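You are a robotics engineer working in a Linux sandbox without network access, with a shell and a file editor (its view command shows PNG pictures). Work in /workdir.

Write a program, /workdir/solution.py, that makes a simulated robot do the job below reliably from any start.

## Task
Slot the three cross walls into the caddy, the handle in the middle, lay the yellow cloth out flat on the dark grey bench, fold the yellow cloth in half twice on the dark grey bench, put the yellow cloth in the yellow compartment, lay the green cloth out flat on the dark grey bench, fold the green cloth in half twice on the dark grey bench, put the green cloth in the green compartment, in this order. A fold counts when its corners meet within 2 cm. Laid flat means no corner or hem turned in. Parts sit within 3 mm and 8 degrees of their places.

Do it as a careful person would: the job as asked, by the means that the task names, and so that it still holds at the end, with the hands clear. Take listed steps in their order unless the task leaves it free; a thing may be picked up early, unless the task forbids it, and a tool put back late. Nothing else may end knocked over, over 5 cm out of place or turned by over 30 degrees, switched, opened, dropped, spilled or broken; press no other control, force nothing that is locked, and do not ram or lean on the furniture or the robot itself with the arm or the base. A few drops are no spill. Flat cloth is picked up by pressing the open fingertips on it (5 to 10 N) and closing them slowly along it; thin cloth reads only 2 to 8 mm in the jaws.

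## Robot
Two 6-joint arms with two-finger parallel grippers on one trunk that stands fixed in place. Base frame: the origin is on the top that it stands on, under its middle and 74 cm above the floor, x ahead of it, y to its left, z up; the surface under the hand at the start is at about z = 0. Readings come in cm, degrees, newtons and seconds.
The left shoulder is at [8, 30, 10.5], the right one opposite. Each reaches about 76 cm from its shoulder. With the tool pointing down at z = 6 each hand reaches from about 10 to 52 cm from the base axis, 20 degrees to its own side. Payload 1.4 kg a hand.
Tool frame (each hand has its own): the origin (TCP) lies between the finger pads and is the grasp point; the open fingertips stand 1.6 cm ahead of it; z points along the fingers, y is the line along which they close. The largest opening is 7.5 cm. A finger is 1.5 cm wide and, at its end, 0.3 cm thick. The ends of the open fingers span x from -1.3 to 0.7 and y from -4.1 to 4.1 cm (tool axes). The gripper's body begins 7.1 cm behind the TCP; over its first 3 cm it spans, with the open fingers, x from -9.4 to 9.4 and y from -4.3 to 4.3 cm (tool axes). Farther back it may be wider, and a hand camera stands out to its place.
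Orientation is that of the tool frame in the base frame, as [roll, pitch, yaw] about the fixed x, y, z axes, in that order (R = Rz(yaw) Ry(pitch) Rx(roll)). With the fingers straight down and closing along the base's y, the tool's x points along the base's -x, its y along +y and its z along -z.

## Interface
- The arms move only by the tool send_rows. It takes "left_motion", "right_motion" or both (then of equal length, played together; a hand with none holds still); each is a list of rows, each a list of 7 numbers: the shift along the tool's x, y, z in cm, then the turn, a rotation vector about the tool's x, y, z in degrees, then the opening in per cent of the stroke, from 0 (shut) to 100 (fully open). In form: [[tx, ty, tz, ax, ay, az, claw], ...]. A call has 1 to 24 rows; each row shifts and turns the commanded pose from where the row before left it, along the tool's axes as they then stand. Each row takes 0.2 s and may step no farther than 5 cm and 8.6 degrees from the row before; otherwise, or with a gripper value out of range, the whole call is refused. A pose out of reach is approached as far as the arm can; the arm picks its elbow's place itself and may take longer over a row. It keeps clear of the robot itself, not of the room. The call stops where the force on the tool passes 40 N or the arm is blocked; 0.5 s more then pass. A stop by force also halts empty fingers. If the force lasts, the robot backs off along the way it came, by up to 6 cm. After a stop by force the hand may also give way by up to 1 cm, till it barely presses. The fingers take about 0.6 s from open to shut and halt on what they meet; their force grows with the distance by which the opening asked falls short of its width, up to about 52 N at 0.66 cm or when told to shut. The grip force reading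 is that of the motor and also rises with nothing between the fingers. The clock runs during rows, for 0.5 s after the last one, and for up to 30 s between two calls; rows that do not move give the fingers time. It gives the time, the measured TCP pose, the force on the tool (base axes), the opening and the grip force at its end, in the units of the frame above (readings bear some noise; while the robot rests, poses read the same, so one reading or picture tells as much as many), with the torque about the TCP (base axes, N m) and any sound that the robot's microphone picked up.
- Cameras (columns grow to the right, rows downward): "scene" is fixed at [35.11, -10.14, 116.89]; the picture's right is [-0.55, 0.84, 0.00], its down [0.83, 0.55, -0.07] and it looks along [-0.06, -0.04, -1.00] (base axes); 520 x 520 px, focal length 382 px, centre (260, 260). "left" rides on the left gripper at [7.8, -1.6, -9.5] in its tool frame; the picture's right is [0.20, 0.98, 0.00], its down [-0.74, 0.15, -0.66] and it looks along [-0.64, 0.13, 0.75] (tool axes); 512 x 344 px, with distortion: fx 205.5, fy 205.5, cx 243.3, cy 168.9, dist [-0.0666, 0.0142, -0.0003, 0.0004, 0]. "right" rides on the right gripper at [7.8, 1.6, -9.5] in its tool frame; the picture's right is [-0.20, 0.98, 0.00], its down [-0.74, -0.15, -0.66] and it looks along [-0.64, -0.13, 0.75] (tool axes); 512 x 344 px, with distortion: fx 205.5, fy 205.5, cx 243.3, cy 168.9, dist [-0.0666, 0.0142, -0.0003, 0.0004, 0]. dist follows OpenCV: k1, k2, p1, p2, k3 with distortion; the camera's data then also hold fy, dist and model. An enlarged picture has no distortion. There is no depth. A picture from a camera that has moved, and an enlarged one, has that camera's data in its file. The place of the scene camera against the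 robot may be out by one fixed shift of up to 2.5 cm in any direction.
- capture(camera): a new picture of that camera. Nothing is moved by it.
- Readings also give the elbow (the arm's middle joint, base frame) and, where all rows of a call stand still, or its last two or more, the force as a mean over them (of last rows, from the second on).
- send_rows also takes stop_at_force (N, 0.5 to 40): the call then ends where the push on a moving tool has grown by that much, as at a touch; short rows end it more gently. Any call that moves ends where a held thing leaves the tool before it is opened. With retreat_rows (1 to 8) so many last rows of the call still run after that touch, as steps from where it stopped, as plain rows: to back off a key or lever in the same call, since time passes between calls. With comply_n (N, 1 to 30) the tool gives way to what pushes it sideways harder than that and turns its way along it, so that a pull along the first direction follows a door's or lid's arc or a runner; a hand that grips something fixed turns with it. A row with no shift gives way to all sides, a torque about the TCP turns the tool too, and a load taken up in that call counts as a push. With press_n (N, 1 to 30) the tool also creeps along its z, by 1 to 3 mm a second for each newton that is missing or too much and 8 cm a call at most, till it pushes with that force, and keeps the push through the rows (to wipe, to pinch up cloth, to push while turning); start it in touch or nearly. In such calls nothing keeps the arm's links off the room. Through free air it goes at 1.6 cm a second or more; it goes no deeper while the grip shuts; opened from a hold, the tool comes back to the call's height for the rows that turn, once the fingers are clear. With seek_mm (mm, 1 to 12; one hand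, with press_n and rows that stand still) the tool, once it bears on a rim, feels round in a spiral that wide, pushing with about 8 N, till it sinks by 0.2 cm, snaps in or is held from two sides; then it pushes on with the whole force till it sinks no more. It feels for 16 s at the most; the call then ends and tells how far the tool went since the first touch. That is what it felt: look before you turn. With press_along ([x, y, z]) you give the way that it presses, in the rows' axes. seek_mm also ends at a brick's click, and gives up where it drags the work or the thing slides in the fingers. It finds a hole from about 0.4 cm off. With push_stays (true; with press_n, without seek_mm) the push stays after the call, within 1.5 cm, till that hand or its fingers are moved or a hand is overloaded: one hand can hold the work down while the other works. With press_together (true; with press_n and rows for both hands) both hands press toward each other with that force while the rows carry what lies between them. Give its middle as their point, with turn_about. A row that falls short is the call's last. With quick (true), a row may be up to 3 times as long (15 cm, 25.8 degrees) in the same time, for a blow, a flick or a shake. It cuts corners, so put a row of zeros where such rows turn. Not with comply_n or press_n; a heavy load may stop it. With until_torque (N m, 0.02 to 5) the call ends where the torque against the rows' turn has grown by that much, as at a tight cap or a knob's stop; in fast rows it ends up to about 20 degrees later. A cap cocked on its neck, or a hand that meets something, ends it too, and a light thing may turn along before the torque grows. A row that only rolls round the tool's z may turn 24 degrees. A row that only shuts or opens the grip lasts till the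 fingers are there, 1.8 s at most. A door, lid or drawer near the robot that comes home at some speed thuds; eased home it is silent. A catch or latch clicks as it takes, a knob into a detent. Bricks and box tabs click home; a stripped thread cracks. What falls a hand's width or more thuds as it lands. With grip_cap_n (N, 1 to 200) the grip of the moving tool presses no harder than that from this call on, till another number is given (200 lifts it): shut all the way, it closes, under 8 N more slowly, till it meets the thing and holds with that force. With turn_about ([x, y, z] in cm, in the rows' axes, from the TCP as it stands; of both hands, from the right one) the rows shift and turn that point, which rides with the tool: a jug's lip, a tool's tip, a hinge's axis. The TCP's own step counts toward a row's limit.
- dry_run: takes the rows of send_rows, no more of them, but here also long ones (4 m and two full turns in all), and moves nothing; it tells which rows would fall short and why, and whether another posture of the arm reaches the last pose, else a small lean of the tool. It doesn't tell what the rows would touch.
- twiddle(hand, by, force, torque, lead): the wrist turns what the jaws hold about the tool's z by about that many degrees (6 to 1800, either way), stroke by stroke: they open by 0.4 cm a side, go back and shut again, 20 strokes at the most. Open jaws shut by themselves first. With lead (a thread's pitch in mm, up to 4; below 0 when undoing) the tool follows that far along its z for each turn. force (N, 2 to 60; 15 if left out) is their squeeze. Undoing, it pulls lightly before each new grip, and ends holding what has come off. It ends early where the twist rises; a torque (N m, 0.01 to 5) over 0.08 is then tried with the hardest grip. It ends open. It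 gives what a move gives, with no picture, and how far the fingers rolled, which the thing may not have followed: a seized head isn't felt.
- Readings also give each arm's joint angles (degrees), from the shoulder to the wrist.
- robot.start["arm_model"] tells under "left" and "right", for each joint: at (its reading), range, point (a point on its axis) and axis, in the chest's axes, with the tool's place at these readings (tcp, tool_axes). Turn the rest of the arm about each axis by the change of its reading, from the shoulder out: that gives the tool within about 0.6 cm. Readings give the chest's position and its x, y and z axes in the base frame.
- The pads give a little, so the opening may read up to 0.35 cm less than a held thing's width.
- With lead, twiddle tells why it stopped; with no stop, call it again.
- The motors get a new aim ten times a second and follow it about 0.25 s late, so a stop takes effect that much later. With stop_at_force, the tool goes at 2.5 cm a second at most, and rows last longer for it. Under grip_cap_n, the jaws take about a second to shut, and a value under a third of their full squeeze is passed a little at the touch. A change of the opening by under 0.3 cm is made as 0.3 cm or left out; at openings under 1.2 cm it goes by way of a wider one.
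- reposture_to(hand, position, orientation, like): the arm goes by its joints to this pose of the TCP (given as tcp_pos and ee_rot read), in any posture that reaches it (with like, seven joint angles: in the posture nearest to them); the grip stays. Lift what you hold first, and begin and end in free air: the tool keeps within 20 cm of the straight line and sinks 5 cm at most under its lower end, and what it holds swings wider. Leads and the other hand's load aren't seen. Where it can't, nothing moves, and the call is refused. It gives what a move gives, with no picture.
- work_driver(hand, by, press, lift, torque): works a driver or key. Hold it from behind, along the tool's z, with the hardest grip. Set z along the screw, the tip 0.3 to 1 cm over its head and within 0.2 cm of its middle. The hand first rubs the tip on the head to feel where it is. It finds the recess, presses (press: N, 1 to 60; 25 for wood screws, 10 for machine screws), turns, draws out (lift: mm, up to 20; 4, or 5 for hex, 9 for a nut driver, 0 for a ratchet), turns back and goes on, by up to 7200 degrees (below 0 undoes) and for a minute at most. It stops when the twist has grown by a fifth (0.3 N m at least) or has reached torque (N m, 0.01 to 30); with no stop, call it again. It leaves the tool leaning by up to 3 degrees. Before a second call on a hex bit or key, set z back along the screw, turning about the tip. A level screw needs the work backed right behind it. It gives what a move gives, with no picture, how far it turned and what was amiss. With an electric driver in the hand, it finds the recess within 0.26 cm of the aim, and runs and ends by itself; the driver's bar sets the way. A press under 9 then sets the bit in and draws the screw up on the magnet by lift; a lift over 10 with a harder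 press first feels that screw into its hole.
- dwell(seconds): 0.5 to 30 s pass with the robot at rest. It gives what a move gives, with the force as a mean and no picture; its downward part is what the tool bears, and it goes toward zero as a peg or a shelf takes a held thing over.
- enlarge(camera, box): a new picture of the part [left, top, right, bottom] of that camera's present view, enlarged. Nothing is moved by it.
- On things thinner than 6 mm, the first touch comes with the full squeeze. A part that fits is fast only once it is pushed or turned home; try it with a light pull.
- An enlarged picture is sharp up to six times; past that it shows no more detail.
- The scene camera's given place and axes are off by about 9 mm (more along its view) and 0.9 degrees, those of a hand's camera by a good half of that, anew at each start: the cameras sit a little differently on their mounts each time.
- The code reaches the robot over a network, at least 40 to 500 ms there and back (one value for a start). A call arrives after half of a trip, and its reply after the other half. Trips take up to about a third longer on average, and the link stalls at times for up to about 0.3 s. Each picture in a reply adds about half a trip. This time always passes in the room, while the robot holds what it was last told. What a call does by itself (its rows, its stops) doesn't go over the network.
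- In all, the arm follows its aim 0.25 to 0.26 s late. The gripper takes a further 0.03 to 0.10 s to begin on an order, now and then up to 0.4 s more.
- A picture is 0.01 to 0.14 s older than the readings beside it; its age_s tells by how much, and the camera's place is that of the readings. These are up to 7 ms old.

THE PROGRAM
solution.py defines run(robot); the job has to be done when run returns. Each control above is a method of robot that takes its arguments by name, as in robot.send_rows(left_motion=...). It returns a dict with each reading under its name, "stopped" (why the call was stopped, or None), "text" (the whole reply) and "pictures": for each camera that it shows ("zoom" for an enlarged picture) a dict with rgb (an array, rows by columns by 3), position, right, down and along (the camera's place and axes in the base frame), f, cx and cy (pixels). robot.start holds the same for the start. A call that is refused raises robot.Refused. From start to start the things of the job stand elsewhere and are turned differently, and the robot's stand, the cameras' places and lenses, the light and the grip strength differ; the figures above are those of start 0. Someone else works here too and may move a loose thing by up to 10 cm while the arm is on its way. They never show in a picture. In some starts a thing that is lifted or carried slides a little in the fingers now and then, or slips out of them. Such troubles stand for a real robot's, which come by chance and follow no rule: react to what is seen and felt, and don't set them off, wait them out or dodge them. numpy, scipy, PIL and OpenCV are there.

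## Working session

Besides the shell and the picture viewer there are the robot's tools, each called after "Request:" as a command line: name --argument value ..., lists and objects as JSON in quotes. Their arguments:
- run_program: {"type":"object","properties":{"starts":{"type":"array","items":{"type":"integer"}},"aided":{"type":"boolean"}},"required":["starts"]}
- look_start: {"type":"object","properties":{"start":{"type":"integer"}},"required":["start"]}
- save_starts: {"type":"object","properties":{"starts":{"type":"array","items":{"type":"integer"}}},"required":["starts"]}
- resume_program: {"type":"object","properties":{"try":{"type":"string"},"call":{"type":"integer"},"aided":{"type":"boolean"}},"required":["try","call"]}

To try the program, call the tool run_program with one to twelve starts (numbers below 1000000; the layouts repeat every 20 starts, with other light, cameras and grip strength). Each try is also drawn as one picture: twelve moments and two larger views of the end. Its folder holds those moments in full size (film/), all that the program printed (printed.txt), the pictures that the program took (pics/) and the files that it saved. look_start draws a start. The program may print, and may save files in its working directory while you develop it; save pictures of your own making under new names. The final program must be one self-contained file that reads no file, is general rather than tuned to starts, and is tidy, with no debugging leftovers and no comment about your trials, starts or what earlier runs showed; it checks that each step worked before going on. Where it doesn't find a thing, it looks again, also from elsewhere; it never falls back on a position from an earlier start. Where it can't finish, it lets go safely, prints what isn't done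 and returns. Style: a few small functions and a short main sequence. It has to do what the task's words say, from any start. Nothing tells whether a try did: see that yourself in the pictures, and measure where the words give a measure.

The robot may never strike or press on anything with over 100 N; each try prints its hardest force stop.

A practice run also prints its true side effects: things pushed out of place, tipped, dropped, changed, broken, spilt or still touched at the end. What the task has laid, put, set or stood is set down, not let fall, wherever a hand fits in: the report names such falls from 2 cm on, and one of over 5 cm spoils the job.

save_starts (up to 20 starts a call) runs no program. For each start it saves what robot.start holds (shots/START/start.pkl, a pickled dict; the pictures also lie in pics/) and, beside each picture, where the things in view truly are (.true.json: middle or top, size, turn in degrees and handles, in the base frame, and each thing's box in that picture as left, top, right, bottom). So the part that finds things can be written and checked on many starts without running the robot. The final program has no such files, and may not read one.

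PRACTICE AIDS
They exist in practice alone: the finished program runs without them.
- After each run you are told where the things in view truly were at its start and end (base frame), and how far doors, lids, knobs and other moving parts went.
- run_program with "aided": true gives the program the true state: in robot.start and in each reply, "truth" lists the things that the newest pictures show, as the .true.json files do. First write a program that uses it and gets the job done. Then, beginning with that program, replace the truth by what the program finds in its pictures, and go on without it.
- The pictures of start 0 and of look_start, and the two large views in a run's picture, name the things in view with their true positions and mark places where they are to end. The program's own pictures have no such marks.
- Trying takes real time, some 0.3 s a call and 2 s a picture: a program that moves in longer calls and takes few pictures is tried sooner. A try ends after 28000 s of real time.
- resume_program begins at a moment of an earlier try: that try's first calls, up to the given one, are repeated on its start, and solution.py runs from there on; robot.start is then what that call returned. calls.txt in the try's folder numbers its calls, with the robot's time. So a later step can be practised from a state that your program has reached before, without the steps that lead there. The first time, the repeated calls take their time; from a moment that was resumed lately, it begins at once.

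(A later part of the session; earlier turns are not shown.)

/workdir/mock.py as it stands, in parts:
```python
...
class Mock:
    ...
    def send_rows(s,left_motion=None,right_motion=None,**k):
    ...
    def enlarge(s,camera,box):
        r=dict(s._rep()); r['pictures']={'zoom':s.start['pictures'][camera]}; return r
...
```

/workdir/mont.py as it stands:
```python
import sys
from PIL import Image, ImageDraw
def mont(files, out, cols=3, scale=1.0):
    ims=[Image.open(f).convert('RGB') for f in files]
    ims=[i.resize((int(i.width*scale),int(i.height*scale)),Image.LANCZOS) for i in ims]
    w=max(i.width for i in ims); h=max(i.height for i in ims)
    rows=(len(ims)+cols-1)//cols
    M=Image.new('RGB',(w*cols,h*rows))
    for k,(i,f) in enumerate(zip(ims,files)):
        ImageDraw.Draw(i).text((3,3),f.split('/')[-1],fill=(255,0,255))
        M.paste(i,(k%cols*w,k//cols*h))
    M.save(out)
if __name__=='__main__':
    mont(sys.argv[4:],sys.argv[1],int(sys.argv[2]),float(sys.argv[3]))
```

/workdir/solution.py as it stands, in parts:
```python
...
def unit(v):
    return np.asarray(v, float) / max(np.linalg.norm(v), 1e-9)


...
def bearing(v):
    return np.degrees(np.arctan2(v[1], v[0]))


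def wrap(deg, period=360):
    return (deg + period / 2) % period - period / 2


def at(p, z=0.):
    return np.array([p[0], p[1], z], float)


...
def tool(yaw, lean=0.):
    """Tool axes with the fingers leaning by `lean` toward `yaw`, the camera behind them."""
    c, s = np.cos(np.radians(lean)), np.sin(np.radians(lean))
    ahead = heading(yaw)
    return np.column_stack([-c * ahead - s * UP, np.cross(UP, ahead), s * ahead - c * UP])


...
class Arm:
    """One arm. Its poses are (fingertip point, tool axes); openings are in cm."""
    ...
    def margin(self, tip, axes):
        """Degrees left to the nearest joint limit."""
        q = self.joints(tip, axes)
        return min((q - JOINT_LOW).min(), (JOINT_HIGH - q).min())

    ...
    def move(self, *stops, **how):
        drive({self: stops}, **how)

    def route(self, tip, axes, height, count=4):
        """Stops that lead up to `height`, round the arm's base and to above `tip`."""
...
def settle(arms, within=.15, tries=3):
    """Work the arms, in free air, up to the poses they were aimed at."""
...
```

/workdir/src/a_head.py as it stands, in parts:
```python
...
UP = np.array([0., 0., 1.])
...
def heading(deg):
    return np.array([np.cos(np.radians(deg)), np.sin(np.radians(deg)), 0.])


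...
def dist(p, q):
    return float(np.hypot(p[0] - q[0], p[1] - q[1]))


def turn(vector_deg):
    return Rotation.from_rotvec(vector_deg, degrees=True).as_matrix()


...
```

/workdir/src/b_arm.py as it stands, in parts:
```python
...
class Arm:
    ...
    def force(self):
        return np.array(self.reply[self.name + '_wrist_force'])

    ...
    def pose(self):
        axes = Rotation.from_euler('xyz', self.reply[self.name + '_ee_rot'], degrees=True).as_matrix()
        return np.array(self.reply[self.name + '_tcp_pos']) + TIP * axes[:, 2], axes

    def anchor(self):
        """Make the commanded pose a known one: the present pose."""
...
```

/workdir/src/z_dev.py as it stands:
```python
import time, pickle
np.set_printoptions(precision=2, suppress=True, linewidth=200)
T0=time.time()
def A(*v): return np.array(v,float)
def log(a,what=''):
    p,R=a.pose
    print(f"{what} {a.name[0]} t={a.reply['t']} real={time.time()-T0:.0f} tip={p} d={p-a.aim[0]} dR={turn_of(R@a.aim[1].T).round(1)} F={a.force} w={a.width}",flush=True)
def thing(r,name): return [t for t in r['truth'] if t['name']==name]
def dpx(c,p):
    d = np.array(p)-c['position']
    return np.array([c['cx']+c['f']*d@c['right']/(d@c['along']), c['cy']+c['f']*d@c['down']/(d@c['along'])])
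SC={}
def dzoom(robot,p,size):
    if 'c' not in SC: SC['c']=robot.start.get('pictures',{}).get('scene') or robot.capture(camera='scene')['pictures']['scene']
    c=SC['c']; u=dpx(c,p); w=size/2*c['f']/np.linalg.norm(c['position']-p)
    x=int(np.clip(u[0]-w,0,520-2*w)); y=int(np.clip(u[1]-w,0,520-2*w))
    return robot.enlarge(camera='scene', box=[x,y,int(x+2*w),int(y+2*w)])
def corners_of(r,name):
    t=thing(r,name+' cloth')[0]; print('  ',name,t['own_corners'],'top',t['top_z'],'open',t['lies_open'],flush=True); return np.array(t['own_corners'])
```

View /workdir/v/a.png

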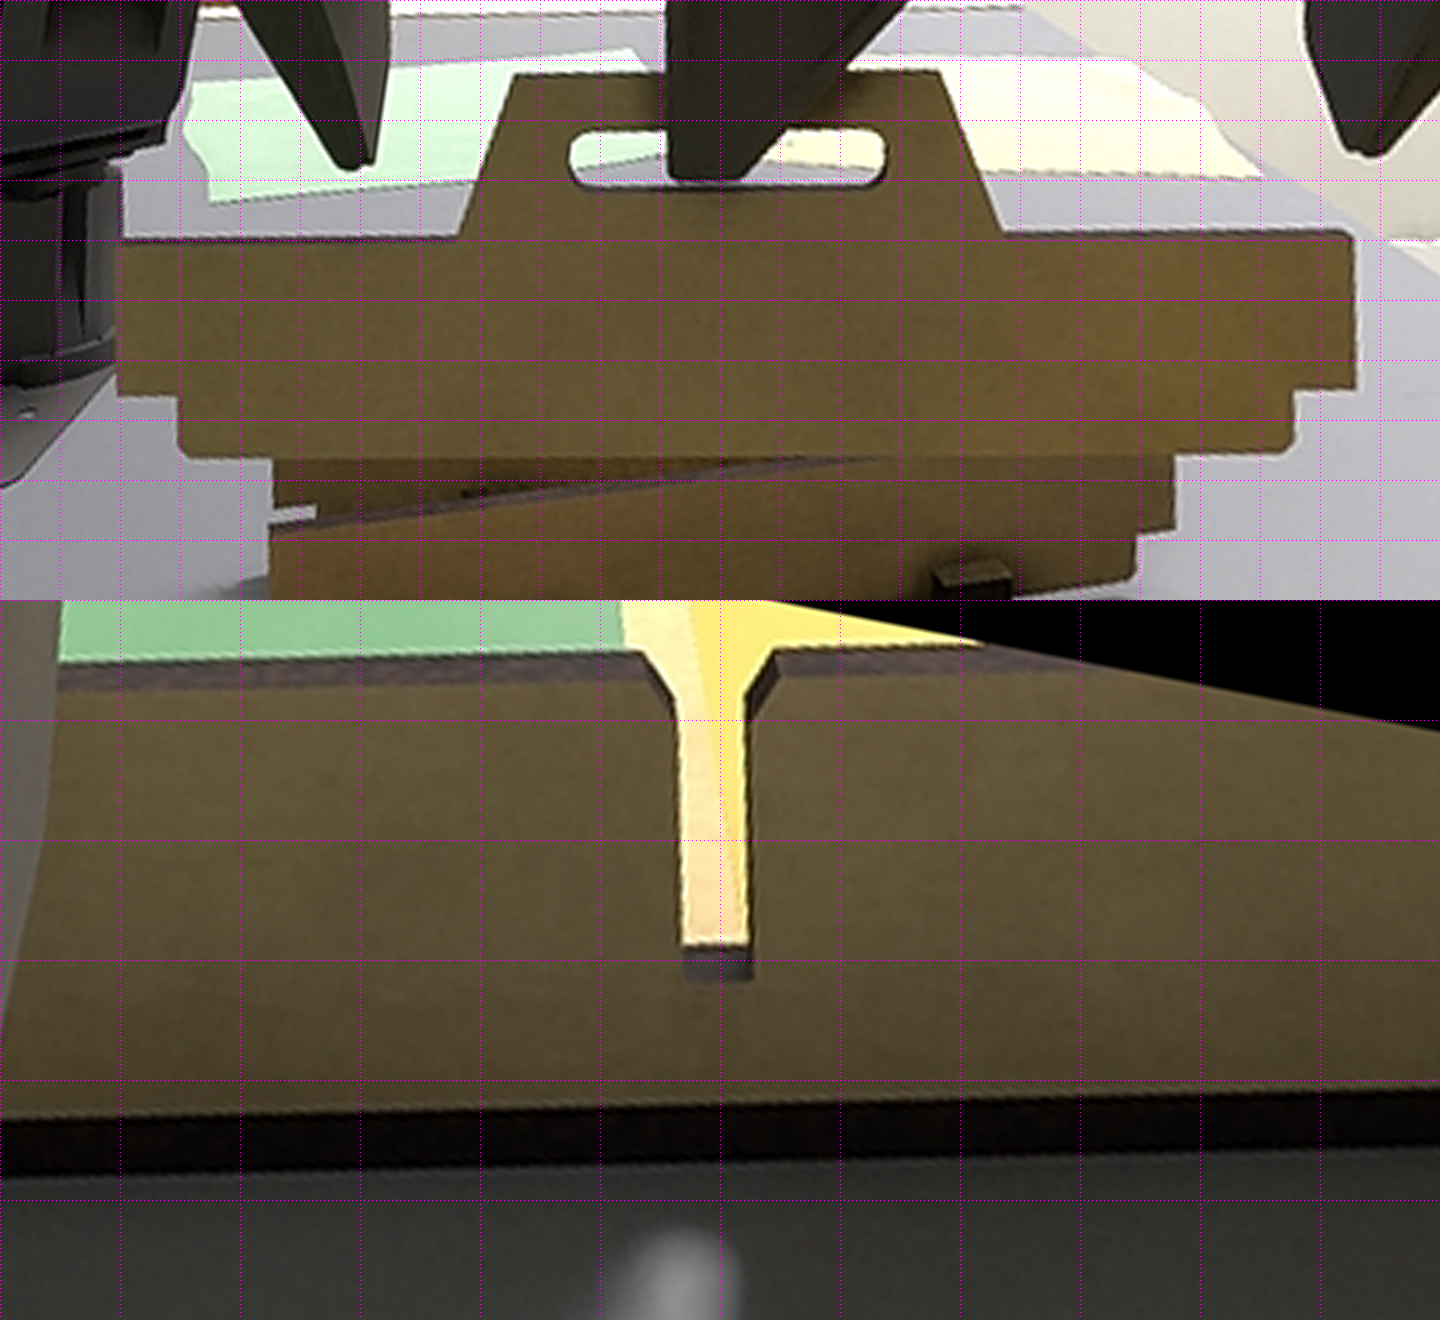

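```bash
cd /workdir; python3 - <<'EOF'
s=open('src/z_dev.py').read()
s=s.replace("T0=time.time()","T0=time.time()\nimport builtins\ndef print(*a,**k): builtins.print(*a,file=open('log.txt','a'))")
s+='''
def hzoom(robot,cam='right',box=(175,70,335,178)): return robot.enlarge(camera=cam,box=list(box))
def best(arm, tips, axis=None, w=.02):
    cand=[]
    az=bearing(tips[0]-arm.base)
    for yaw in az+np.arange(-110,111,5):
        leans=[]; cost=0
        for p in tips:
            ok=[l for l in range(0,45,5) if min(arm.margin(at(p,z),tool(yaw,l)) for z in (p[2]-1,p[2]+3))>7]
            if not ok: cost=1e9; break
            leans.append(ok[0]); cost+=ok[0]*.01/len(tips)
        if cost<1e9: cand.append((cost+w*abs(wrap(yaw+90-axis,180)),yaw,leans))
    return min(cand)[1:]
def safe(f,*a,**k):
    try: f(*a,**k)
    except Trouble as e: print('   TROUBLE',e)
'''
open('src/z_dev.py','w').write(s)
EOF
cat > e4.py <<'EOF'
def run(robot):
    a=Arm(robot,'right')
    C=corners_of(robot.start,'green')
    for k,(cu,cv,ax,w0) in ((1,(1.0,1.8,'v',2.4)),(2,(1.5,1.5,'d',2.4)),(3,(1.5,1.5,'p',2.4)),(0,(.9,1.0,'v',3.0))):
        u=unit(at(C[(k+1)%4]-C[k])); v=unit(at(C[(k-1)%4]-C[k]))
        if k==0: u,v=v,u
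        p=C[k]+cu*u+cv*v
        axis=bearing(dict(v=v,d=u+v,p=u-v)[ax])
        yaw,(l,)=best(a,[at(p)],axis); R=tool(yaw,l); p=p+.3*R[:,0]
        print(k,ax,'yaw',yaw,l,'axis err',wrap(yaw+90-axis,180))
        a.move(*a.route(at(p,4),R,6),(at(p,1.2),R,w0)); settle([a])
        a.move((at(p,-.3),),step=1); log(a,'pressed')
        hzoom(robot)
        safe(a.move,(None,None,1.3),grip=.6); log(a,'half')
        safe(a.move,(None,None,0),grip=2); log(a,'shut')
        corners_of(hzoom(robot),'green')
        safe(a.move,(at(p+unit(u+v)*1,4),),step=1.5); log(a,'up')
        corners_of(hzoom(robot),'green')
        safe(a.move,(at(p,.6),),(None,None,2.5),(at(p,3),),step=1.5)
        C=corners_of(hzoom(robot),'green')
EOF
cat > mk.sh <<'EOF'
cd /workdir; cat src/[a-y]_*.py src/z_dev.py $1 > solution.py
EOF
cat > last.sh <<'EOF'
cd /workdir; ls -d runs/* | sort -t/ -k2 -n | tail -${1:-1}
EOF
sh mk.sh e4.py; python3 mock.py 2 2>&1 | tail -3; rm -f log.txt
```

```text
(no output)
```

Request:
run_program --starts '[2]' --aided true

```text
start 2: the program ran to its end; ended at 66 s after 51 calls; force stops 0; side effects: none; picture: runs/008_start2/film.png
truly, at the start (base frame, cm): end wall middle [29.9, -26.4, 2.3], turned 157.0 degrees; handle wall middle [31.1, -23.4, 3.6], turned 157.0 degrees; end wall middle [32.3, -20.5, 2.3], turned 157.0 degrees; yellow cloth middle [36.7, -59.3, 0.1], its own corners [[49.9, -75.1, 0.1], [52.5, -47.1, 0.1], [24.3, -44.0, 0.1], [21.7, -72.0, 0.3]], 100% lying open; dark grey bench top [13.5, -29.0, 0.0], turned 90.0 degrees; yellow compartment top [35.4, 5.5, 0.5], turned 90.0 degrees; green cloth middle [6.9, -61.0, 0.0], its own corners [[19.7, -77.2, 0.1], [23.0, -49.2, 0.1], [-5.1, -45.4, 0.1], [-8.4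, -73.4, 0.1]], 100% lying open; green compartment top [16.6, 5.5, 0.5], turned 90.0 degrees; wall rest middle [31.1, -23.4, 0.8], turned 67.0 degrees; cloth caddy middle [26.0, 5.5, 2.0], turned 90.0 degrees
truly, at the end (base frame, cm): end wall middle [29.9, -26.4, 2.3], turned 157.0 degrees; handle wall middle [31.1, -23.4, 3.6], turned 157.0 degrees; end wall middle [32.3, -20.5, 2.3], turned 157.0 degrees; yellow cloth middle [36.7, -59.3, 0.1], its own corners [[49.9, -75.1, 0.1], [52.5, -47.1, 0.1], [24.3, -44.0, 0.1], [21.7, -72.0, 0.3]], 100% lying open; dark grey bench top [13.5, -29.0, 0.0], turned 90.0 degrees; yellow compartment top [35.4, 5.5, 0.5], turned 90.0 degrees; green cloth middle [6.2, -61.5, 0.1], its own corners [[18.6, -77.5, 0.1], [22.2, -50.3, 0.1], [-5.0, -46.3, 0.1], [-9.0, -73.4, 0.1]], 100% lying open; green compartment top [16.6, 5.5, 0.5], turned 90.0 degrees; cloth caddy middle [26.0, 5.5, 2.0], turned 90.0 degrees
```

```bash
cd /workdir; R=$(sh last.sh); cat $R/log.txt; python3 mont.py v/a.png 4 0.8 $(ls $R/pics/*.png | tail -n +4)
```

```text
   green [[19.7, -77.2, 0.1], [23.0, -49.2, 0.1], [-5.1, -45.4, 0.1], [-8.4, -73.4, 0.1]] top 0.2 open 1.0
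1 v yaw -7.853066047284983 0 axis err -1.1313569273247595
pressed r t=8.3 real=7 tip=[ 21.45 -50.76   0.22] d=[-0.05  0.05  0.52] dR=[-0.   0.   0.2] F=[-1.3  1.1  8.7] w=2.42
half r t=9.6 real=10 tip=[ 21.45 -50.89   0.21] d=[-0.05 -0.08  0.51] dR=[-0.4  0.1  0.2] F=[ 0.2 -0.9  7.1] w=1.25
shut r t=10.8 real=12 tip=[ 21.43 -50.98   0.21] d=[-0.07 -0.16  0.51] dR=[-0.6  0.1  0.2] F=[ 0.5 -0.3  8.2] w=0.0
   green [[20.4, -76.5, 0.1], [22.9, -49.0, 0.1], [-5.1, -45.3, 0.1], [-7.8, -73.3, 0.1]] top 0.1 open 1.0
up r t=12.3 real=15 tip=[ 20.59 -51.42   3.93] d=[-0.12  0.01 -0.07] dR=[ 0.1  0.5 -0. ] F=[ 1.8  1.  -1.4] w=0.0
   green [[20.4, -76.5, 0.1], [22.8, -48.7, 0.1], [-5.1, -45.3, 0.1], [-7.8, -73.3, 0.1]] top 0.1 open 1.0
   green [[20.4, -76.5, 0.1], [22.8, -48.7, 0.1], [-5.1, -45.3, 0.1], [-7.8, -73.3, 0.1]] top 0.1 open 1.0
2 d yaw -139.88529602529698 0 axis err 1.3426752526486752
pressed r t=25.5 real=25 tip=[ -3.45 -46.54   0.66] d=[0.08 0.24 0.96] dR=[-0.  -0.1 -0.1] F=[-0.2 -0.6 13.2] w=2.5
half r t=31.4 real=36 tip=[ -3.28 -46.7    0.61] d=[0.24 0.08 0.91] dR=[-0.4 -0.6  0.1] F=[-0.2  0.6 13.8] w=1.32
shut r t=32.4 real=38 tip=[ -3.2  -46.76   0.63] d=[0.33 0.03 0.93] dR=[-0.6 -0.9 -0. ] F=[ 0.  -0.2 13.3] w=0.0
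   green [[19.7, -75.4, 0.1], [21.9, -47.5, 0.1], [-4.3, -45.1, 0.1], [-8.5, -72.2, 0.1]] top 0.8 open 1.0
up r t=33.7 real=40 tip=[ -2.87 -47.88   3.92] d=[ 0.03 -0.32 -0.08] dR=[-0.7 -0.4  0.4] F=[-1.   0.4 -2. ] w=0.0
   green [[19.7, -75.4, 0.1], [21.9, -47.5, 0.1], [-4.9, -44.8, 0.4], [-8.5, -72.3, 0.1]] top 0.4 open 1.0
   green [[19.7, -75.4, 0.1], [21.9, -47.5, 0.1], [-5.0, -44.8, 0.4], [-8.5, -72.3, 0.1]] top 0.4 open 1.0
3 p yaw -142.37265814250236 0 axis err -0.6094190815977072
pressed r t=43.9 real=54 tip=[ -6.61 -71.08   1.12] d=[-0.02 -0.29  1.42] dR=[-1.4  0.2 -0.1] F=[-2.6 -4.3 11.2] w=2.4
half r t=45.2 real=57 tip=[ -6.58 -71.09   1.13] d=[ 0.01 -0.3   1.43] dR=[-1.4  0.2 -0.1] F=[-0.9 -1.6  9.6] w=1.32
shut r t=46.4 real=59 tip=[ -6.55 -71.08   1.12] d=[ 0.03 -0.28  1.42] dR=[-1.3  0.1 -0.1] F=[ 0.2 -0.4  8.7] w=0.0
   green [[18.4, -76.3, 0.1], [21.0, -48.5, 0.1], [-6.5, -46.0, 0.1], [-8.8, -72.4, 0.1]] top 1.1 open 1.0
up r t=47.7 real=61 tip=[ -5.82 -70.12   3.15] d=[-0.03  0.05 -0.85] dR=[ 0.7 -0.6  0.4] F=[ 0.2  0.  -1.2] w=0.0
   green [[18.4, -76.3, 0.1], [21.0, -48.5, 0.1], [-6.4, -45.9, 0.1], [-9.0, -72.7, 0.1]] top 0.6 open 1.0
   green [[18.4, -76.3, 0.1], [21.0, -48.5, 0.1], [-6.4, -45.9, 0.1], [-9.0, -72.8, 0.1]] top 0.5 open 1.0
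0 v yaw -185.60300498963323 0 axis err -0.25994923105804446
pressed r t=59.0 real=75 tip=[ 17.83 -75.4    0.9 ] d=[-0.07 -0.18  1.2 ] dR=[-0.9  0.1  0. ] F=[ 0.  -3.5 10.7] w=3.0
half r t=60.9 real=79 tip=[ 17.94 -75.9    0.89] d=[ 0.04 -0.68  1.19] dR=[-2.  -0.2 -0. ] F=[-0.4 -2.3  7.6] w=1.2
shut r t=61.9 real=81 tip=[ 17.98 -75.99   0.89] d=[ 0.08 -0.77  1.19] dR=[-2.2 -0.3 -0. ] F=[-0.2 -1.6  6.9] w=0.0
   green [[18.8, -76.8, 0.3], [22.2, -50.3, 0.1], [-5.0, -46.3, 0.1], [-9.0, -73.4, 0.1]] top 0.6 open 1.0
up r t=63.2 real=83 tip=[ 17.18 -74.5    3.23] d=[-0.09 -0.06 -0.77] dR=[ 0.8  0.3 -0.1] F=[ 0.8 -1.5 -1.2] w=0.0
   green [[18.5, -77.4, 0.1], [22.2, -50.3, 0.1], [-5.0, -46.3, 0.1], [-9.0, -73.4, 0.1]] top 0.5 open 1.0
   green [[18.6, -77.5, 0.1], [22.2, -50.3, 0.1], [-5.0, -46.3, 0.1], [-9.0, -73.4, 0.1]] top 0.5 open 1.0
```

View /workdir/v/a.png

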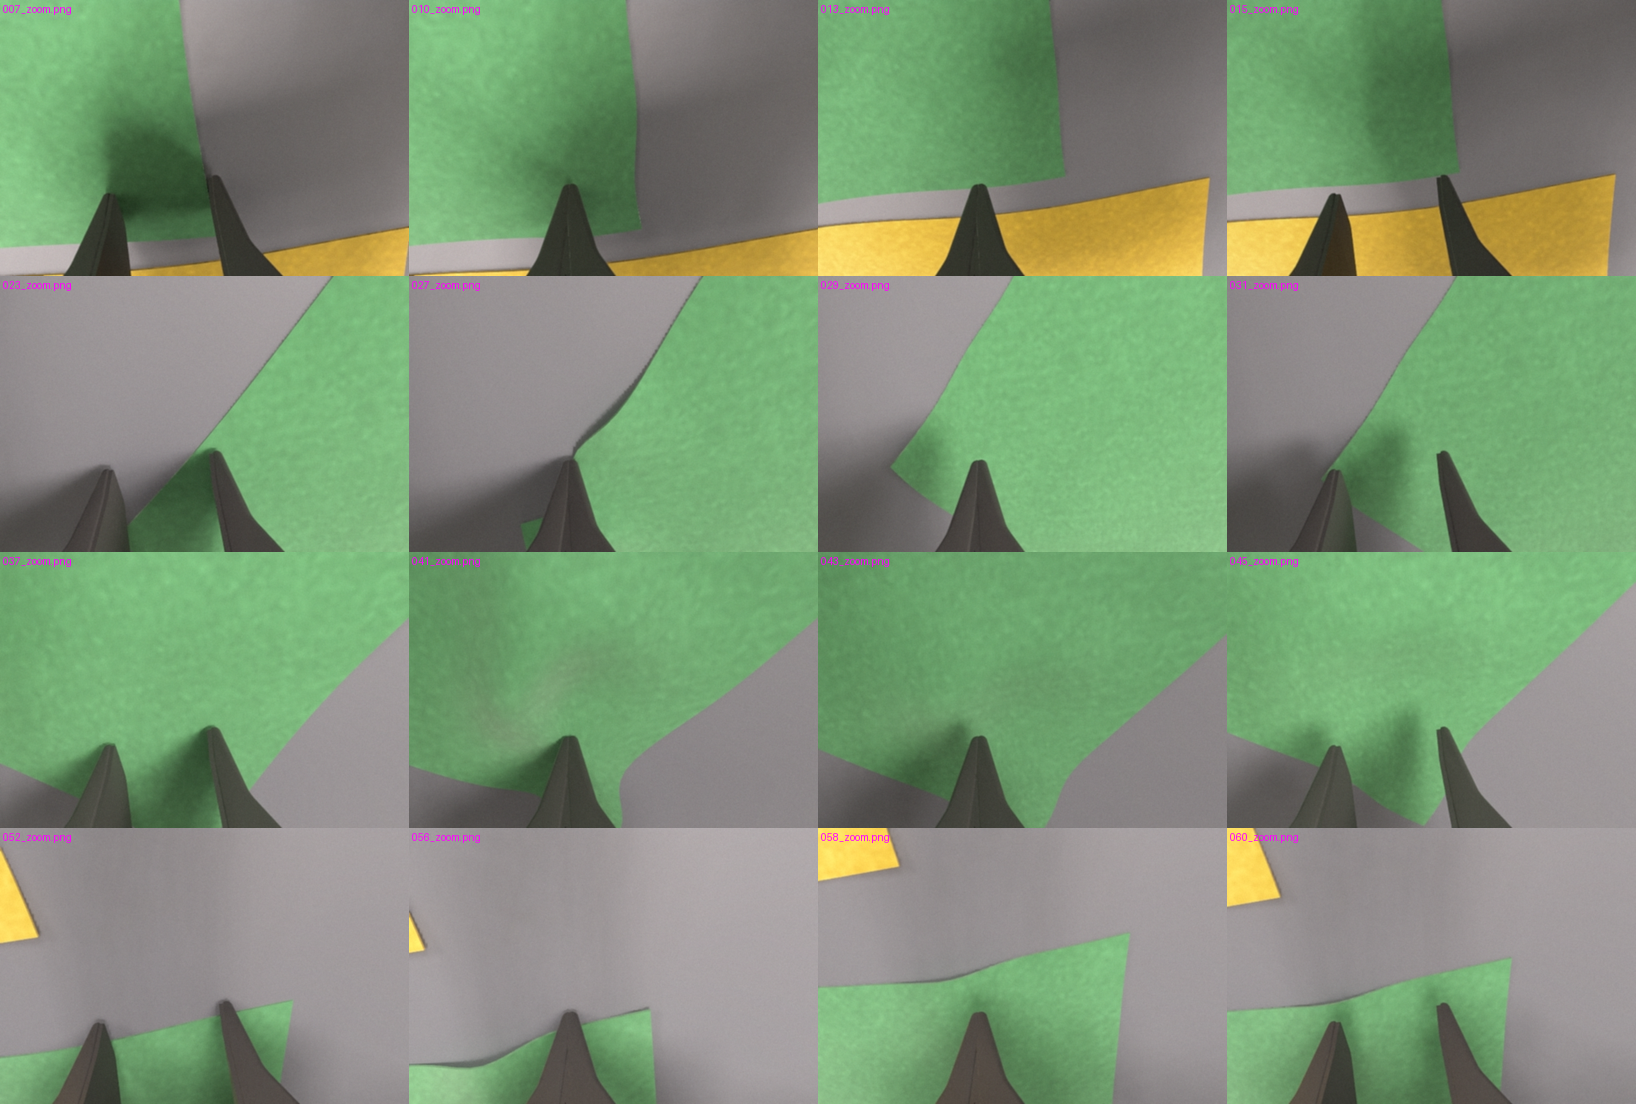

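```bash
cd /workdir; cat > e4.py <<'EOF'
def run(robot):
    a=Arm(robot,'right')
    C=corners_of(robot.start,'green')
    for k,(cu,cv,ax,w0,pn) in ((1,(1.2,2.9,'v',4.5,0)),(2,(2.4,2.4,'d',4.5,0)),(3,(2.0,2.0,'p',3.4,0)),(0,(1.6,2.4,'v',3.4,7)),(1,(1.2,2.0,'v',2.6,7))):
        u=unit(at(C[(k+1)%4]-C[k])); v=unit(at(C[(k-1)%4]-C[k]))
        if k==0: u,v=v,u
        p=C[k]+cu*u+cv*v
        axis=bearing(dict(v=v,d=u+v,p=u-v)[ax])
        yaw,(l,)=best(a,[at(p)],axis); R=tool(yaw,l); p=p+.3*R[:,0]+.4*unit(at(p-a.base))
        zt=.2+max(0,dist(p,a.base)-25)*.04
        print(k,ax,'yaw',yaw,l,'axis err',wrap(yaw+90-axis,180))
        a.move(*a.route(at(p,4),R,6),(at(p,zt+1),R,w0)); settle([a])
        a.move((at(p,zt-.5),),step=1); log(a,'pressed')
        hzoom(robot)
        if pn:
            dn=(R.T@-UP).tolist()
            a.reply=robot.send_rows(right_motion=[[0]*6+[w0/.075]]*4,press_n=pn,press_along=dn)
            a.reply=robot.send_rows(right_motion=[[0]*6+[w0/.075*(1-i/10)] for i in range(1,11)],press_n=pn,press_along=dn); a.opening=0; log(a,'shut'); print(a.reply['stopped'])
            a.anchor()
        else:
            safe(a.move,(None,None,1.3),grip=.6); log(a,'half')
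            safe(a.move,(None,None,0),grip=2); log(a,'shut')
        corners_of(hzoom(robot),'green')
        safe(a.move,(at(p+unit(u+v)*1,4+zt),),step=1.5); log(a,'up')
        corners_of(hzoom(robot),'green')
        safe(a.move,(at(p,.6+zt),),(None,None,2.5),(at(p,3+zt),),step=1.5)
        C=corners_of(hzoom(robot),'green')
EOF
sh mk.sh e4.py; python3 mock.py 2 2>&1 | tail -3; rm -f log.txt
```

```text
(no output)
```

Request:
run_program --starts '[2]' --aided true

```text
start 2: the program ran to its end; ended at 110 s after 66 calls; force stops 0; side effects: none; picture: runs/009_start2/film.png
truly, at the start (base frame, cm): end wall middle [29.9, -26.4, 2.3], turned 157.0 degrees; handle wall middle [31.1, -23.4, 3.6], turned 157.0 degrees; end wall middle [32.3, -20.5, 2.3], turned 157.0 degrees; yellow cloth middle [36.7, -59.3, 0.1], its own corners [[49.9, -75.1, 0.1], [52.5, -47.1, 0.1], [24.3, -44.0, 0.1], [21.7, -72.0, 0.3]], 100% lying open; dark grey bench top [13.5, -29.0, 0.0], turned 90.0 degrees; yellow compartment top [35.4, 5.5, 0.5], turned 90.0 degrees; green cloth middle [6.9, -61.0, 0.0], its own corners [[19.7, -77.2, 0.1], [23.0, -49.2, 0.1], [-5.1, -45.4, 0.1], [-8.4, -73.4, 0.1]], 100% lying open; green compartment top [16.6, 5.5, 0.5], turned 90.0 degrees; wall rest middle [31.1, -23.4, 0.8], turned 67.0 degrees; cloth caddy middle [26.0, 5.5, 2.0], turned 90.0 degrees
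truly, at the end (base frame, cm): end wall middle [29.9, -26.4, 2.3], turned 157.0 degrees; handle wall middle [31.1, -23.4, 3.6], turned 157.0 degrees; end wall middle [32.3, -20.5, 2.3], turned 157.0 degrees; yellow cloth middle [36.7, -59.3, 0.1], its own corners [[49.9, -75.1, 0.1], [52.5, -47.1, 0.1], [24.3, -44.0, 0.1], [21.7, -72.0, 0.3]], 100% lying open; dark grey bench top [13.5, -29.0, 0.0], turned 90.0 degrees; yellow compartment top [35.4, 5.5, 0.5], turned 90.0 degrees; green cloth middle [4.9, -58.1, 0.1], its own corners [[16.8, -74.4, 0.1], [21.1, -47.2, 0.1], [-6.0, -43.2, 0.1], [-10.4, -69.6, 0.1]], 100% lying open; green compartment top [16.6, 5.5, 0.5], turned 90.0 degrees; wall rest middle [31.1, -23.4, 0.8], turned 67.0 degrees; cloth caddy middle [26.0, 5.5, 2.0], turned 90.0 degrees
```

```bash
cd /workdir; R=$(sh last.sh); cat $R/log.txt | sed 's/real=[0-9]* //; s/d=.*F=/F=/'; python3 mont.py v/a.png 4 0.7 $(ls $R/pics/*.png | tail -n +4)
```

```text
   green [[19.7, -77.2, 0.1], [23.0, -49.2, 0.1], [-5.1, -45.4, 0.1], [-8.4, -73.4, 0.1]] top 0.2 open 1.0
1 v yaw -4.784196717689888 0 axis err 1.937512402270329
pressed r t=9.3 tip=[ 21.36 -52.06   0.26] F=[-1.1  0.6  6.3] w=4.53
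half r t=12.4 tip=[ 21.47 -52.34   0.23] F=[ 0.2 -0.4  6.3] w=1.18
shut r t=18.0 tip=[ 21.47 -52.34   0.23] F=[ 0.3 -0.7  8.3] w=0.05
   green [[21.0, -75.8, 0.1], [23.2, -48.6, 0.1], [-5.0, -45.1, 0.1], [-7.2, -73.2, 0.1]] top 0.1 open 1.0
up r t=19.6 tip=[ 20.69 -52.83   3.98] F=[ 1.4  0.7 -0.6] w=0.03
   green [[21.0, -75.8, 0.1], [23.0, -48.1, 0.1], [-5.0, -45.1, 0.1], [-7.2, -73.2, 0.1]] top 0.1 open 1.0
   green [[21.0, -75.8, 0.1], [23.0, -48.1, 0.1], [-5.0, -45.1, 0.1], [-7.2, -73.2, 0.1]] top 0.1 open 1.0
2 d yaw -141.37571075373478 0 axis err -1.0796295963867664
pressed r t=32.0 tip=[ -3.02 -48.13   0.65] F=[-1.7 -1.5 14.6] w=4.53
half r t=35.1 tip=[ -2.91 -48.21   0.66] F=[-0.3 -0.9 14.3] w=1.25
shut r t=36.3 tip=[ -2.88 -48.17   0.67] F=[-0.7 -2.1 15.9] w=0.0
   green [[18.7, -73.3, 0.1], [20.8, -45.4, 0.1], [-3.0, -47.3, 0.0], [-9.4, -69.4, 0.1]] top 2.2 open 0.96
up r t=37.9 tip=[ -2.28 -48.64   4.08] F=[-0.5 -0.1 -1.8] w=0.0
   green [[18.7, -73.3, 0.1], [21.0, -45.4, 0.1], [-5.4, -43.5, 0.1], [-9.4, -69.6, 0.1]] top 1.4 open 1.0
   green [[18.7, -73.3, 0.1], [21.0, -45.4, 0.1], [-5.5, -43.3, 0.1], [-9.4, -69.6, 0.1]] top 1.2 open 1.0
3 p yaw -144.10766486276492 0 axis err -1.139666711893284
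pressed r t=46.5 tip=[ -6.95 -67.85   1.15] F=[-2.  -0.7  7.7] w=3.4
half r t=48.5 tip=[ -6.81 -68.09   1.14] F=[-1.2 -3.   7.1] w=1.2
shut r t=54.0 tip=[ -6.77 -68.09   1.14] F=[-1.5 -2.2  8.3] w=0.07
   green [[16.7, -74.1, 0.1], [20.8, -46.4, 0.1], [-6.4, -43.2, 0.1], [-9.5, -69.3, 0.1]] top 1.2 open 0.98
up r t=55.6 tip=[ -6.09 -67.49   4.29] F=[-1.  -0.8 -1.4] w=0.05
   green [[16.9, -74.1, 0.1], [20.8, -46.4, 0.1], [-6.4, -43.2, 0.1], [-9.8, -69.6, 0.1]] top 0.8 open 1.0
   green [[16.9, -74.1, 0.1], [20.8, -46.4, 0.1], [-6.4, -43.2, 0.1], [-9.8, -69.6, 0.1]] top 0.8 open 1.0
0 v yaw -6.8876916888770126 0 axis err 1.1265447372504838
pressed r t=70.4 tip=[ 15.2  -71.57   0.77] F=[ 1.8 -2.   4.7] w=3.42
shut r t=79.7 tip=[ 15.01 -72.46   0.67] F=[ 0.8 -3.9  9.4] w=0.0
None
   green [[16.8, -73.9, 0.6], [21.1, -47.2, 0.1], [-6.0, -43.2, 0.1], [-10.4, -69.6, 0.1]] top 0.6 open 1.0
up r t=81.8 tip=[ 14.74 -71.1    4.43] F=[-0.4 -0.5 -0.4] w=0.0
   green [[16.7, -74.4, 0.1], [21.1, -47.2, 0.1], [-6.0, -43.2, 0.1], [-10.4, -69.6, 0.1]] top 0.6 open 1.0
   green [[16.7, -74.4, 0.1], [21.1, -47.2, 0.1], [-6.0, -43.2, 0.1], [-10.4, -69.6, 0.1]] top 0.6 open 1.0
1 v yaw -9.417037724655373 0 axis err -0.22820164729660064
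pressed r t=90.6 tip=[ 19.35 -49.2    0.21] F=[ 1.7  0.7 10.4] w=2.48
shut r t=105.5 tip=[ 19.26 -49.52   0.22] F=[0.7 0.1 8.5] w=0.17
None
   green [[16.8, -74.4, 0.1], [21.1, -47.3, 0.1], [-6.0, -43.2, 0.1], [-10.4, -69.6, 0.1]] top 0.6 open 1.0
up r t=108.1 tip=[ 18.61 -49.8    4.08] F=[ 1.1  0.3 -1.4] w=0.0
   green [[16.8, -74.4, 0.1], [21.1, -47.2, 0.1], [-6.0, -43.2, 0.1], [-10.4, -69.6, 0.1]] top 0.6 open 1.0
   green [[16.8, -74.4, 0.1], [21.1, -47.2, 0.1], [-6.0, -43.2, 0.1], [-10.4, -69.6, 0.1]] top 0.6 open 1.0
```

View /workdir/v/a.png

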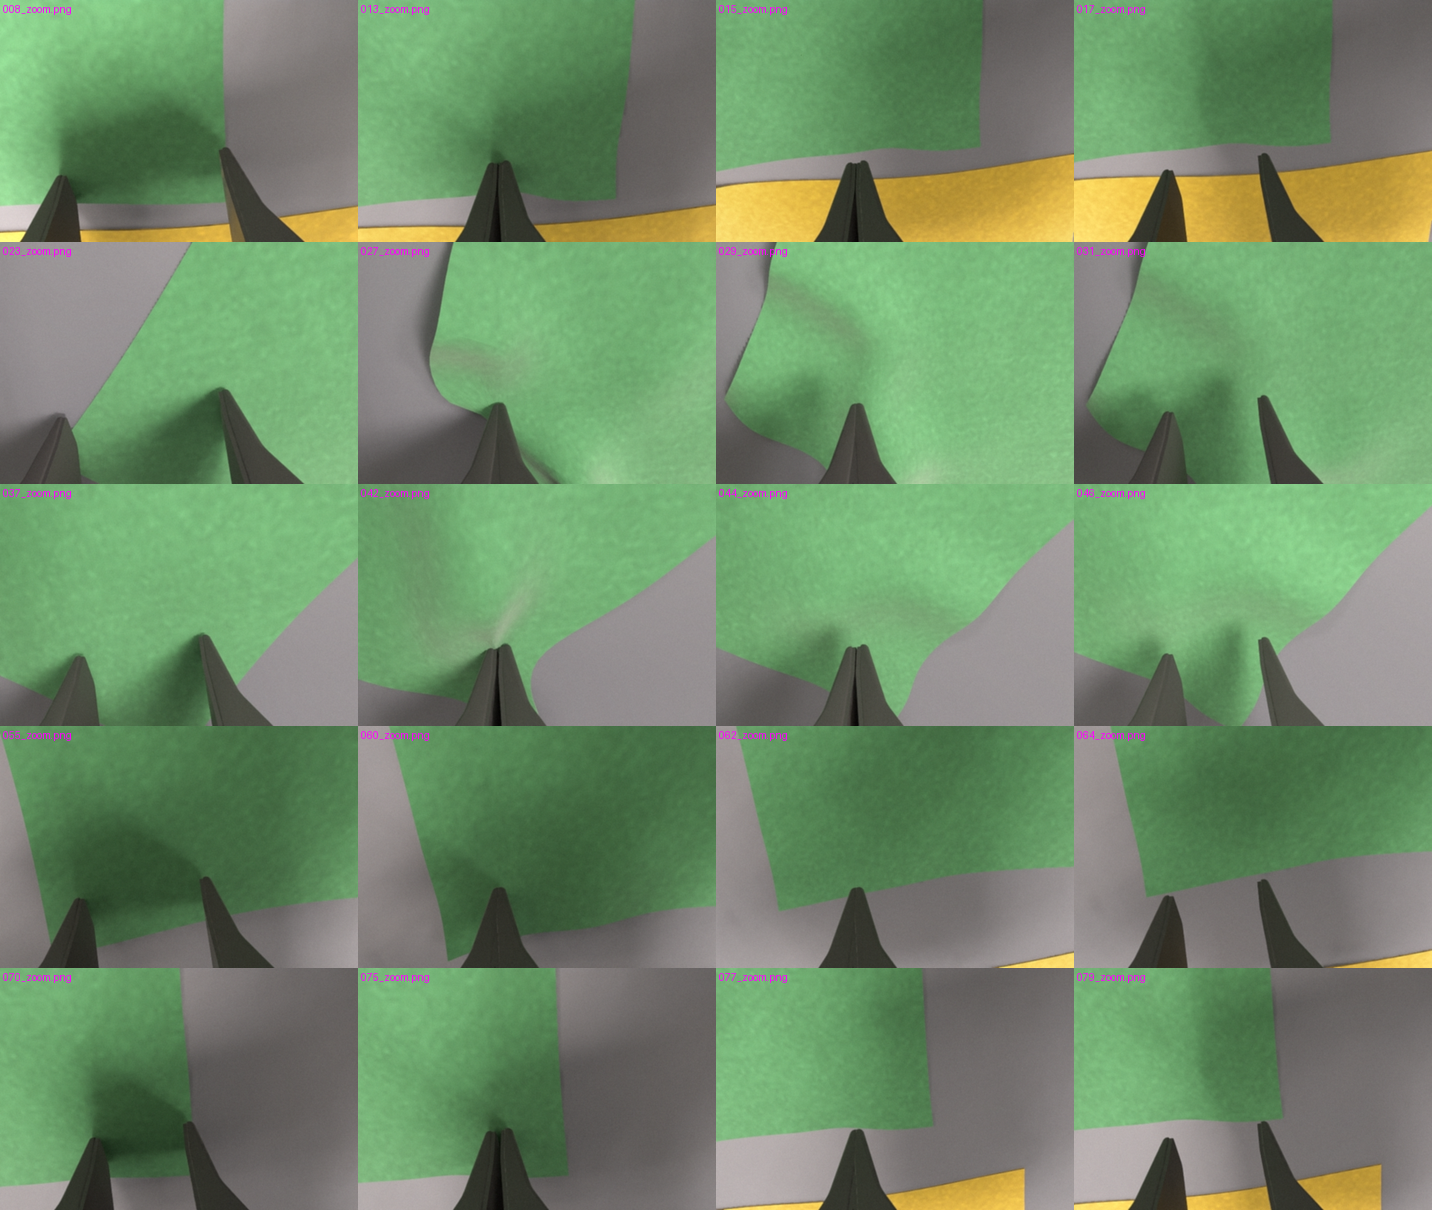

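```bash
cd /workdir; cat > e5.py <<'EOF'
def run(robot):
    a=Arm(robot,'right')
    p=A(7,-59,0); first=True
    for yaw,lean,roll,w0,depth,gs in ((-90,0,0,3.4,.5,.6),(-90,20,0,3.4,.5,.6),(-90,0,0,7,.5,.6),(-90,0,2,4.5,.5,.6),(-90,0,-2,4.5,.5,.6),(-90,20,2,4.5,.5,.6),(-90,20,-2,4.5,.5,.6),(-90,20,0,4.5,.15,.6),(-90,20,0,4.5,.5,5),(-90,35,0,3.4,.5,.6),(-90,20,0,2.4,.5,.6),(-90,10,0,3.4,.5,.6)):
        R=turn(roll*heading(yaw))@tool(yaw,lean)
        zt=.35+.012*lean
        if first: a.move(*a.route(at(p,4),R,6)); first=False
        a.move((at(p,2.5),R,w0),(at(p,zt+1),R,w0)); settle([a])
        a.move((at(p,zt-depth),),step=1); s=f"z={a.pose[0][2]:.2f} F={a.force} M={a.reply['right_moment']}"
        safe(a.move,(None,None,1.3),grip=gs); s+=f" | z={a.pose[0][2]:.2f} F={a.force[2]} M={a.reply['right_moment']}"
        safe(a.move,(None,None,0),grip=2); w=a.width
        hzoom(robot)
        safe(a.move,(at(p,3+zt),),step=1.5)
        print(lean,roll,w0,depth,gs,s,'w',w,a.width,a.reply['t'])
        safe(a.move,(at(p,.8+zt),),(at(p,.2+zt),None,1.5),(None,None,6),(at(p,2+zt),),step=1.5)
EOF
sh mk.sh e5.py; python3 mock.py 2 2>&1 | tail -3; rm -f log.txt
```

```text
(no output)
```

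Request:
run_program --starts '[2]' --aided true

```text
start 2: the program ran to its end; ended at 194 s after 112 calls; force stops 0; side effects: none; picture: runs/010_start2/film.png
truly, at the start (base frame, cm): end wall middle [29.9, -26.4, 2.3], turned 157.0 degrees; handle wall middle [31.1, -23.4, 3.6], turned 157.0 degrees; end wall middle [32.3, -20.5, 2.3], turned 157.0 degrees; yellow cloth middle [36.7, -59.3, 0.1], its own corners [[49.9, -75.1, 0.1], [52.5, -47.1, 0.1], [24.3, -44.0, 0.1], [21.7, -72.0, 0.3]], 100% lying open; dark grey bench top [13.5, -29.0, 0.0], turned 90.0 degrees; yellow compartment top [35.4, 5.5, 0.5], turned 90.0 degrees; green cloth middle [6.9, -61.0, 0.0], its own corners [[19.7, -77.2, 0.1], [23.0, -49.2, 0.1], [-5.1, -45.4, 0.1], [-8.4, -73.4, 0.1]], 100% lying open; green compartment top [16.6, 5.5, 0.5], turned 90.0 degrees; wall rest middle [31.1, -23.4, 0.8], turned 67.0 degrees; cloth caddy middle [26.0, 5.5, 2.0], turned 90.0 degrees
truly, at the end (base frame, cm): end wall middle [29.9, -26.4, 2.3], turned 157.0 degrees; handle wall middle [31.1, -23.4, 3.6], turned 157.0 degrees; end wall middle [32.3, -20.5, 2.3], turned 157.0 degrees; yellow cloth middle [36.7, -59.3, 0.1], its own corners [[49.9, -75.1, 0.1], [52.5, -47.1, 0.1], [24.3, -44.0, 0.1], [21.7, -72.0, 0.3]], 100% lying open; dark grey bench top [13.5, -29.0, 0.0], turned 90.0 degrees; yellow compartment top [35.4, 5.5, 0.5], turned 90.0 degrees; green cloth middle [8.8, -60.4, 0.7], its own corners [[15.7, -78.6, 0.1], [17.3, -50.7, 0.1], [13.8, -45.8, 0.1], [-5.8, -61.2, 0.1]], 65% lying open; green compartment top [16.6, 5.5, 0.5], turned 90.0 degrees; cloth caddy middle [26.0, 5.5, 2.0], turned 90.0 degrees; wall rest middle [31.1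, -23.4, 0.8], turned 67.0 degrees
```

```bash
cd /workdir; R=$(sh last.sh); cat $R/log.txt | sed 's/real=[0-9]* //; s/d=.*F=/F=/'; python3 mont.py v/a.png 4 0.7 $(ls $R/pics/*.png | tail -n +4)
```

```text
0 0 3.4 0.5 0.6 z=0.55 F=[-0.4 -1.1  8.9] M=[-0.02, 0.08, -0.01] | z=0.55 F=9.5 M=[-0.06, -0.02, 0.02] w 0.2 0.2 18.9
20 0 3.4 0.5 0.6 z=0.97 F=[-0.7  1.5 10.6] M=[0.12, -0.16, 0.02] | z=1.01 F=10.6 M=[0.06, -0.05, -0.03] w 0.3 0.17 40.5
0 0 7 0.5 0.6 z=0.57 F=[ 0.5 -0.1 10.2] M=[-0.08, 0.01, 0.02] | z=0.57 F=10.9 M=[-0.1, 0.02, 0.0] w 0.2 0.2 57.5
0 2 4.5 0.5 0.6 z=0.64 F=[ 1.3 -3.  10.6] M=[0.02, 0.25, 0.04] | z=0.59 F=9.2 M=[-0.01, 0.06, 0.03] w 0.2 0.2 73.3
0 -2 4.5 0.5 0.6 z=0.61 F=[ 0.  -2.1  9. ] M=[0.02, -0.21, 0.04] | z=0.56 F=8.2 M=[0.01, -0.1, 0.05] w 0.2 0.2 83.0
20 2 4.5 0.5 0.6 z=1.06 F=[ 0.6  1.2 13. ] M=[0.14, 0.19, -0.07] | z=1.04 F=12.2 M=[0.08, 0.07, -0.02] w 0.2 0.2 100.3
20 -2 4.5 0.5 0.6 z=1.06 F=[-0.6  1.1  9.7] M=[0.15, -0.21, 0.02] | z=1.02 F=9.2 M=[0.06, -0.1, 0.01] w 0.2 0.2 117.7
20 0 4.5 0.15 0.6 z=1.00 F=[0. 1. 7.] M=[0.11, -0.08, 0.04] | z=1.03 F=7.8 M=[0.08, -0.04, 0.02] w 0.25 0.25 134.6
20 0 4.5 0.5 5 z=0.98 F=[0.6 3.2 9.4] M=[0.13, -0.08, -0.01] | z=1.01 F=9.6 M=[0.07, 0.01, -0.02] w 0.23 0.23 149.8
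35 0 3.4 0.5 0.6 z=1.40 F=[-1.   1.2  6.6] M=[0.06, -0.07, 0.07] | z=1.40 F=7.3 M=[0.06, -0.02, 0.05] w 0.23 0.23 167.5
20 0 2.4 0.5 0.6 z=0.97 F=[-0.7  2.7 12. ] M=[0.15, -0.08, -0.01] | z=0.97 F=12.7 M=[0.14, -0.07, 0.03] w 0.25 0.25 178.8
10 0 3.4 0.5 0.6 z=0.71 F=[-0.1 -1.  10.6] M=[0.22, -0.19, 0.0] | z=0.68 F=12.8 M=[0.14, -0.04, -0.02] w 0.25 0.25 191.7
```

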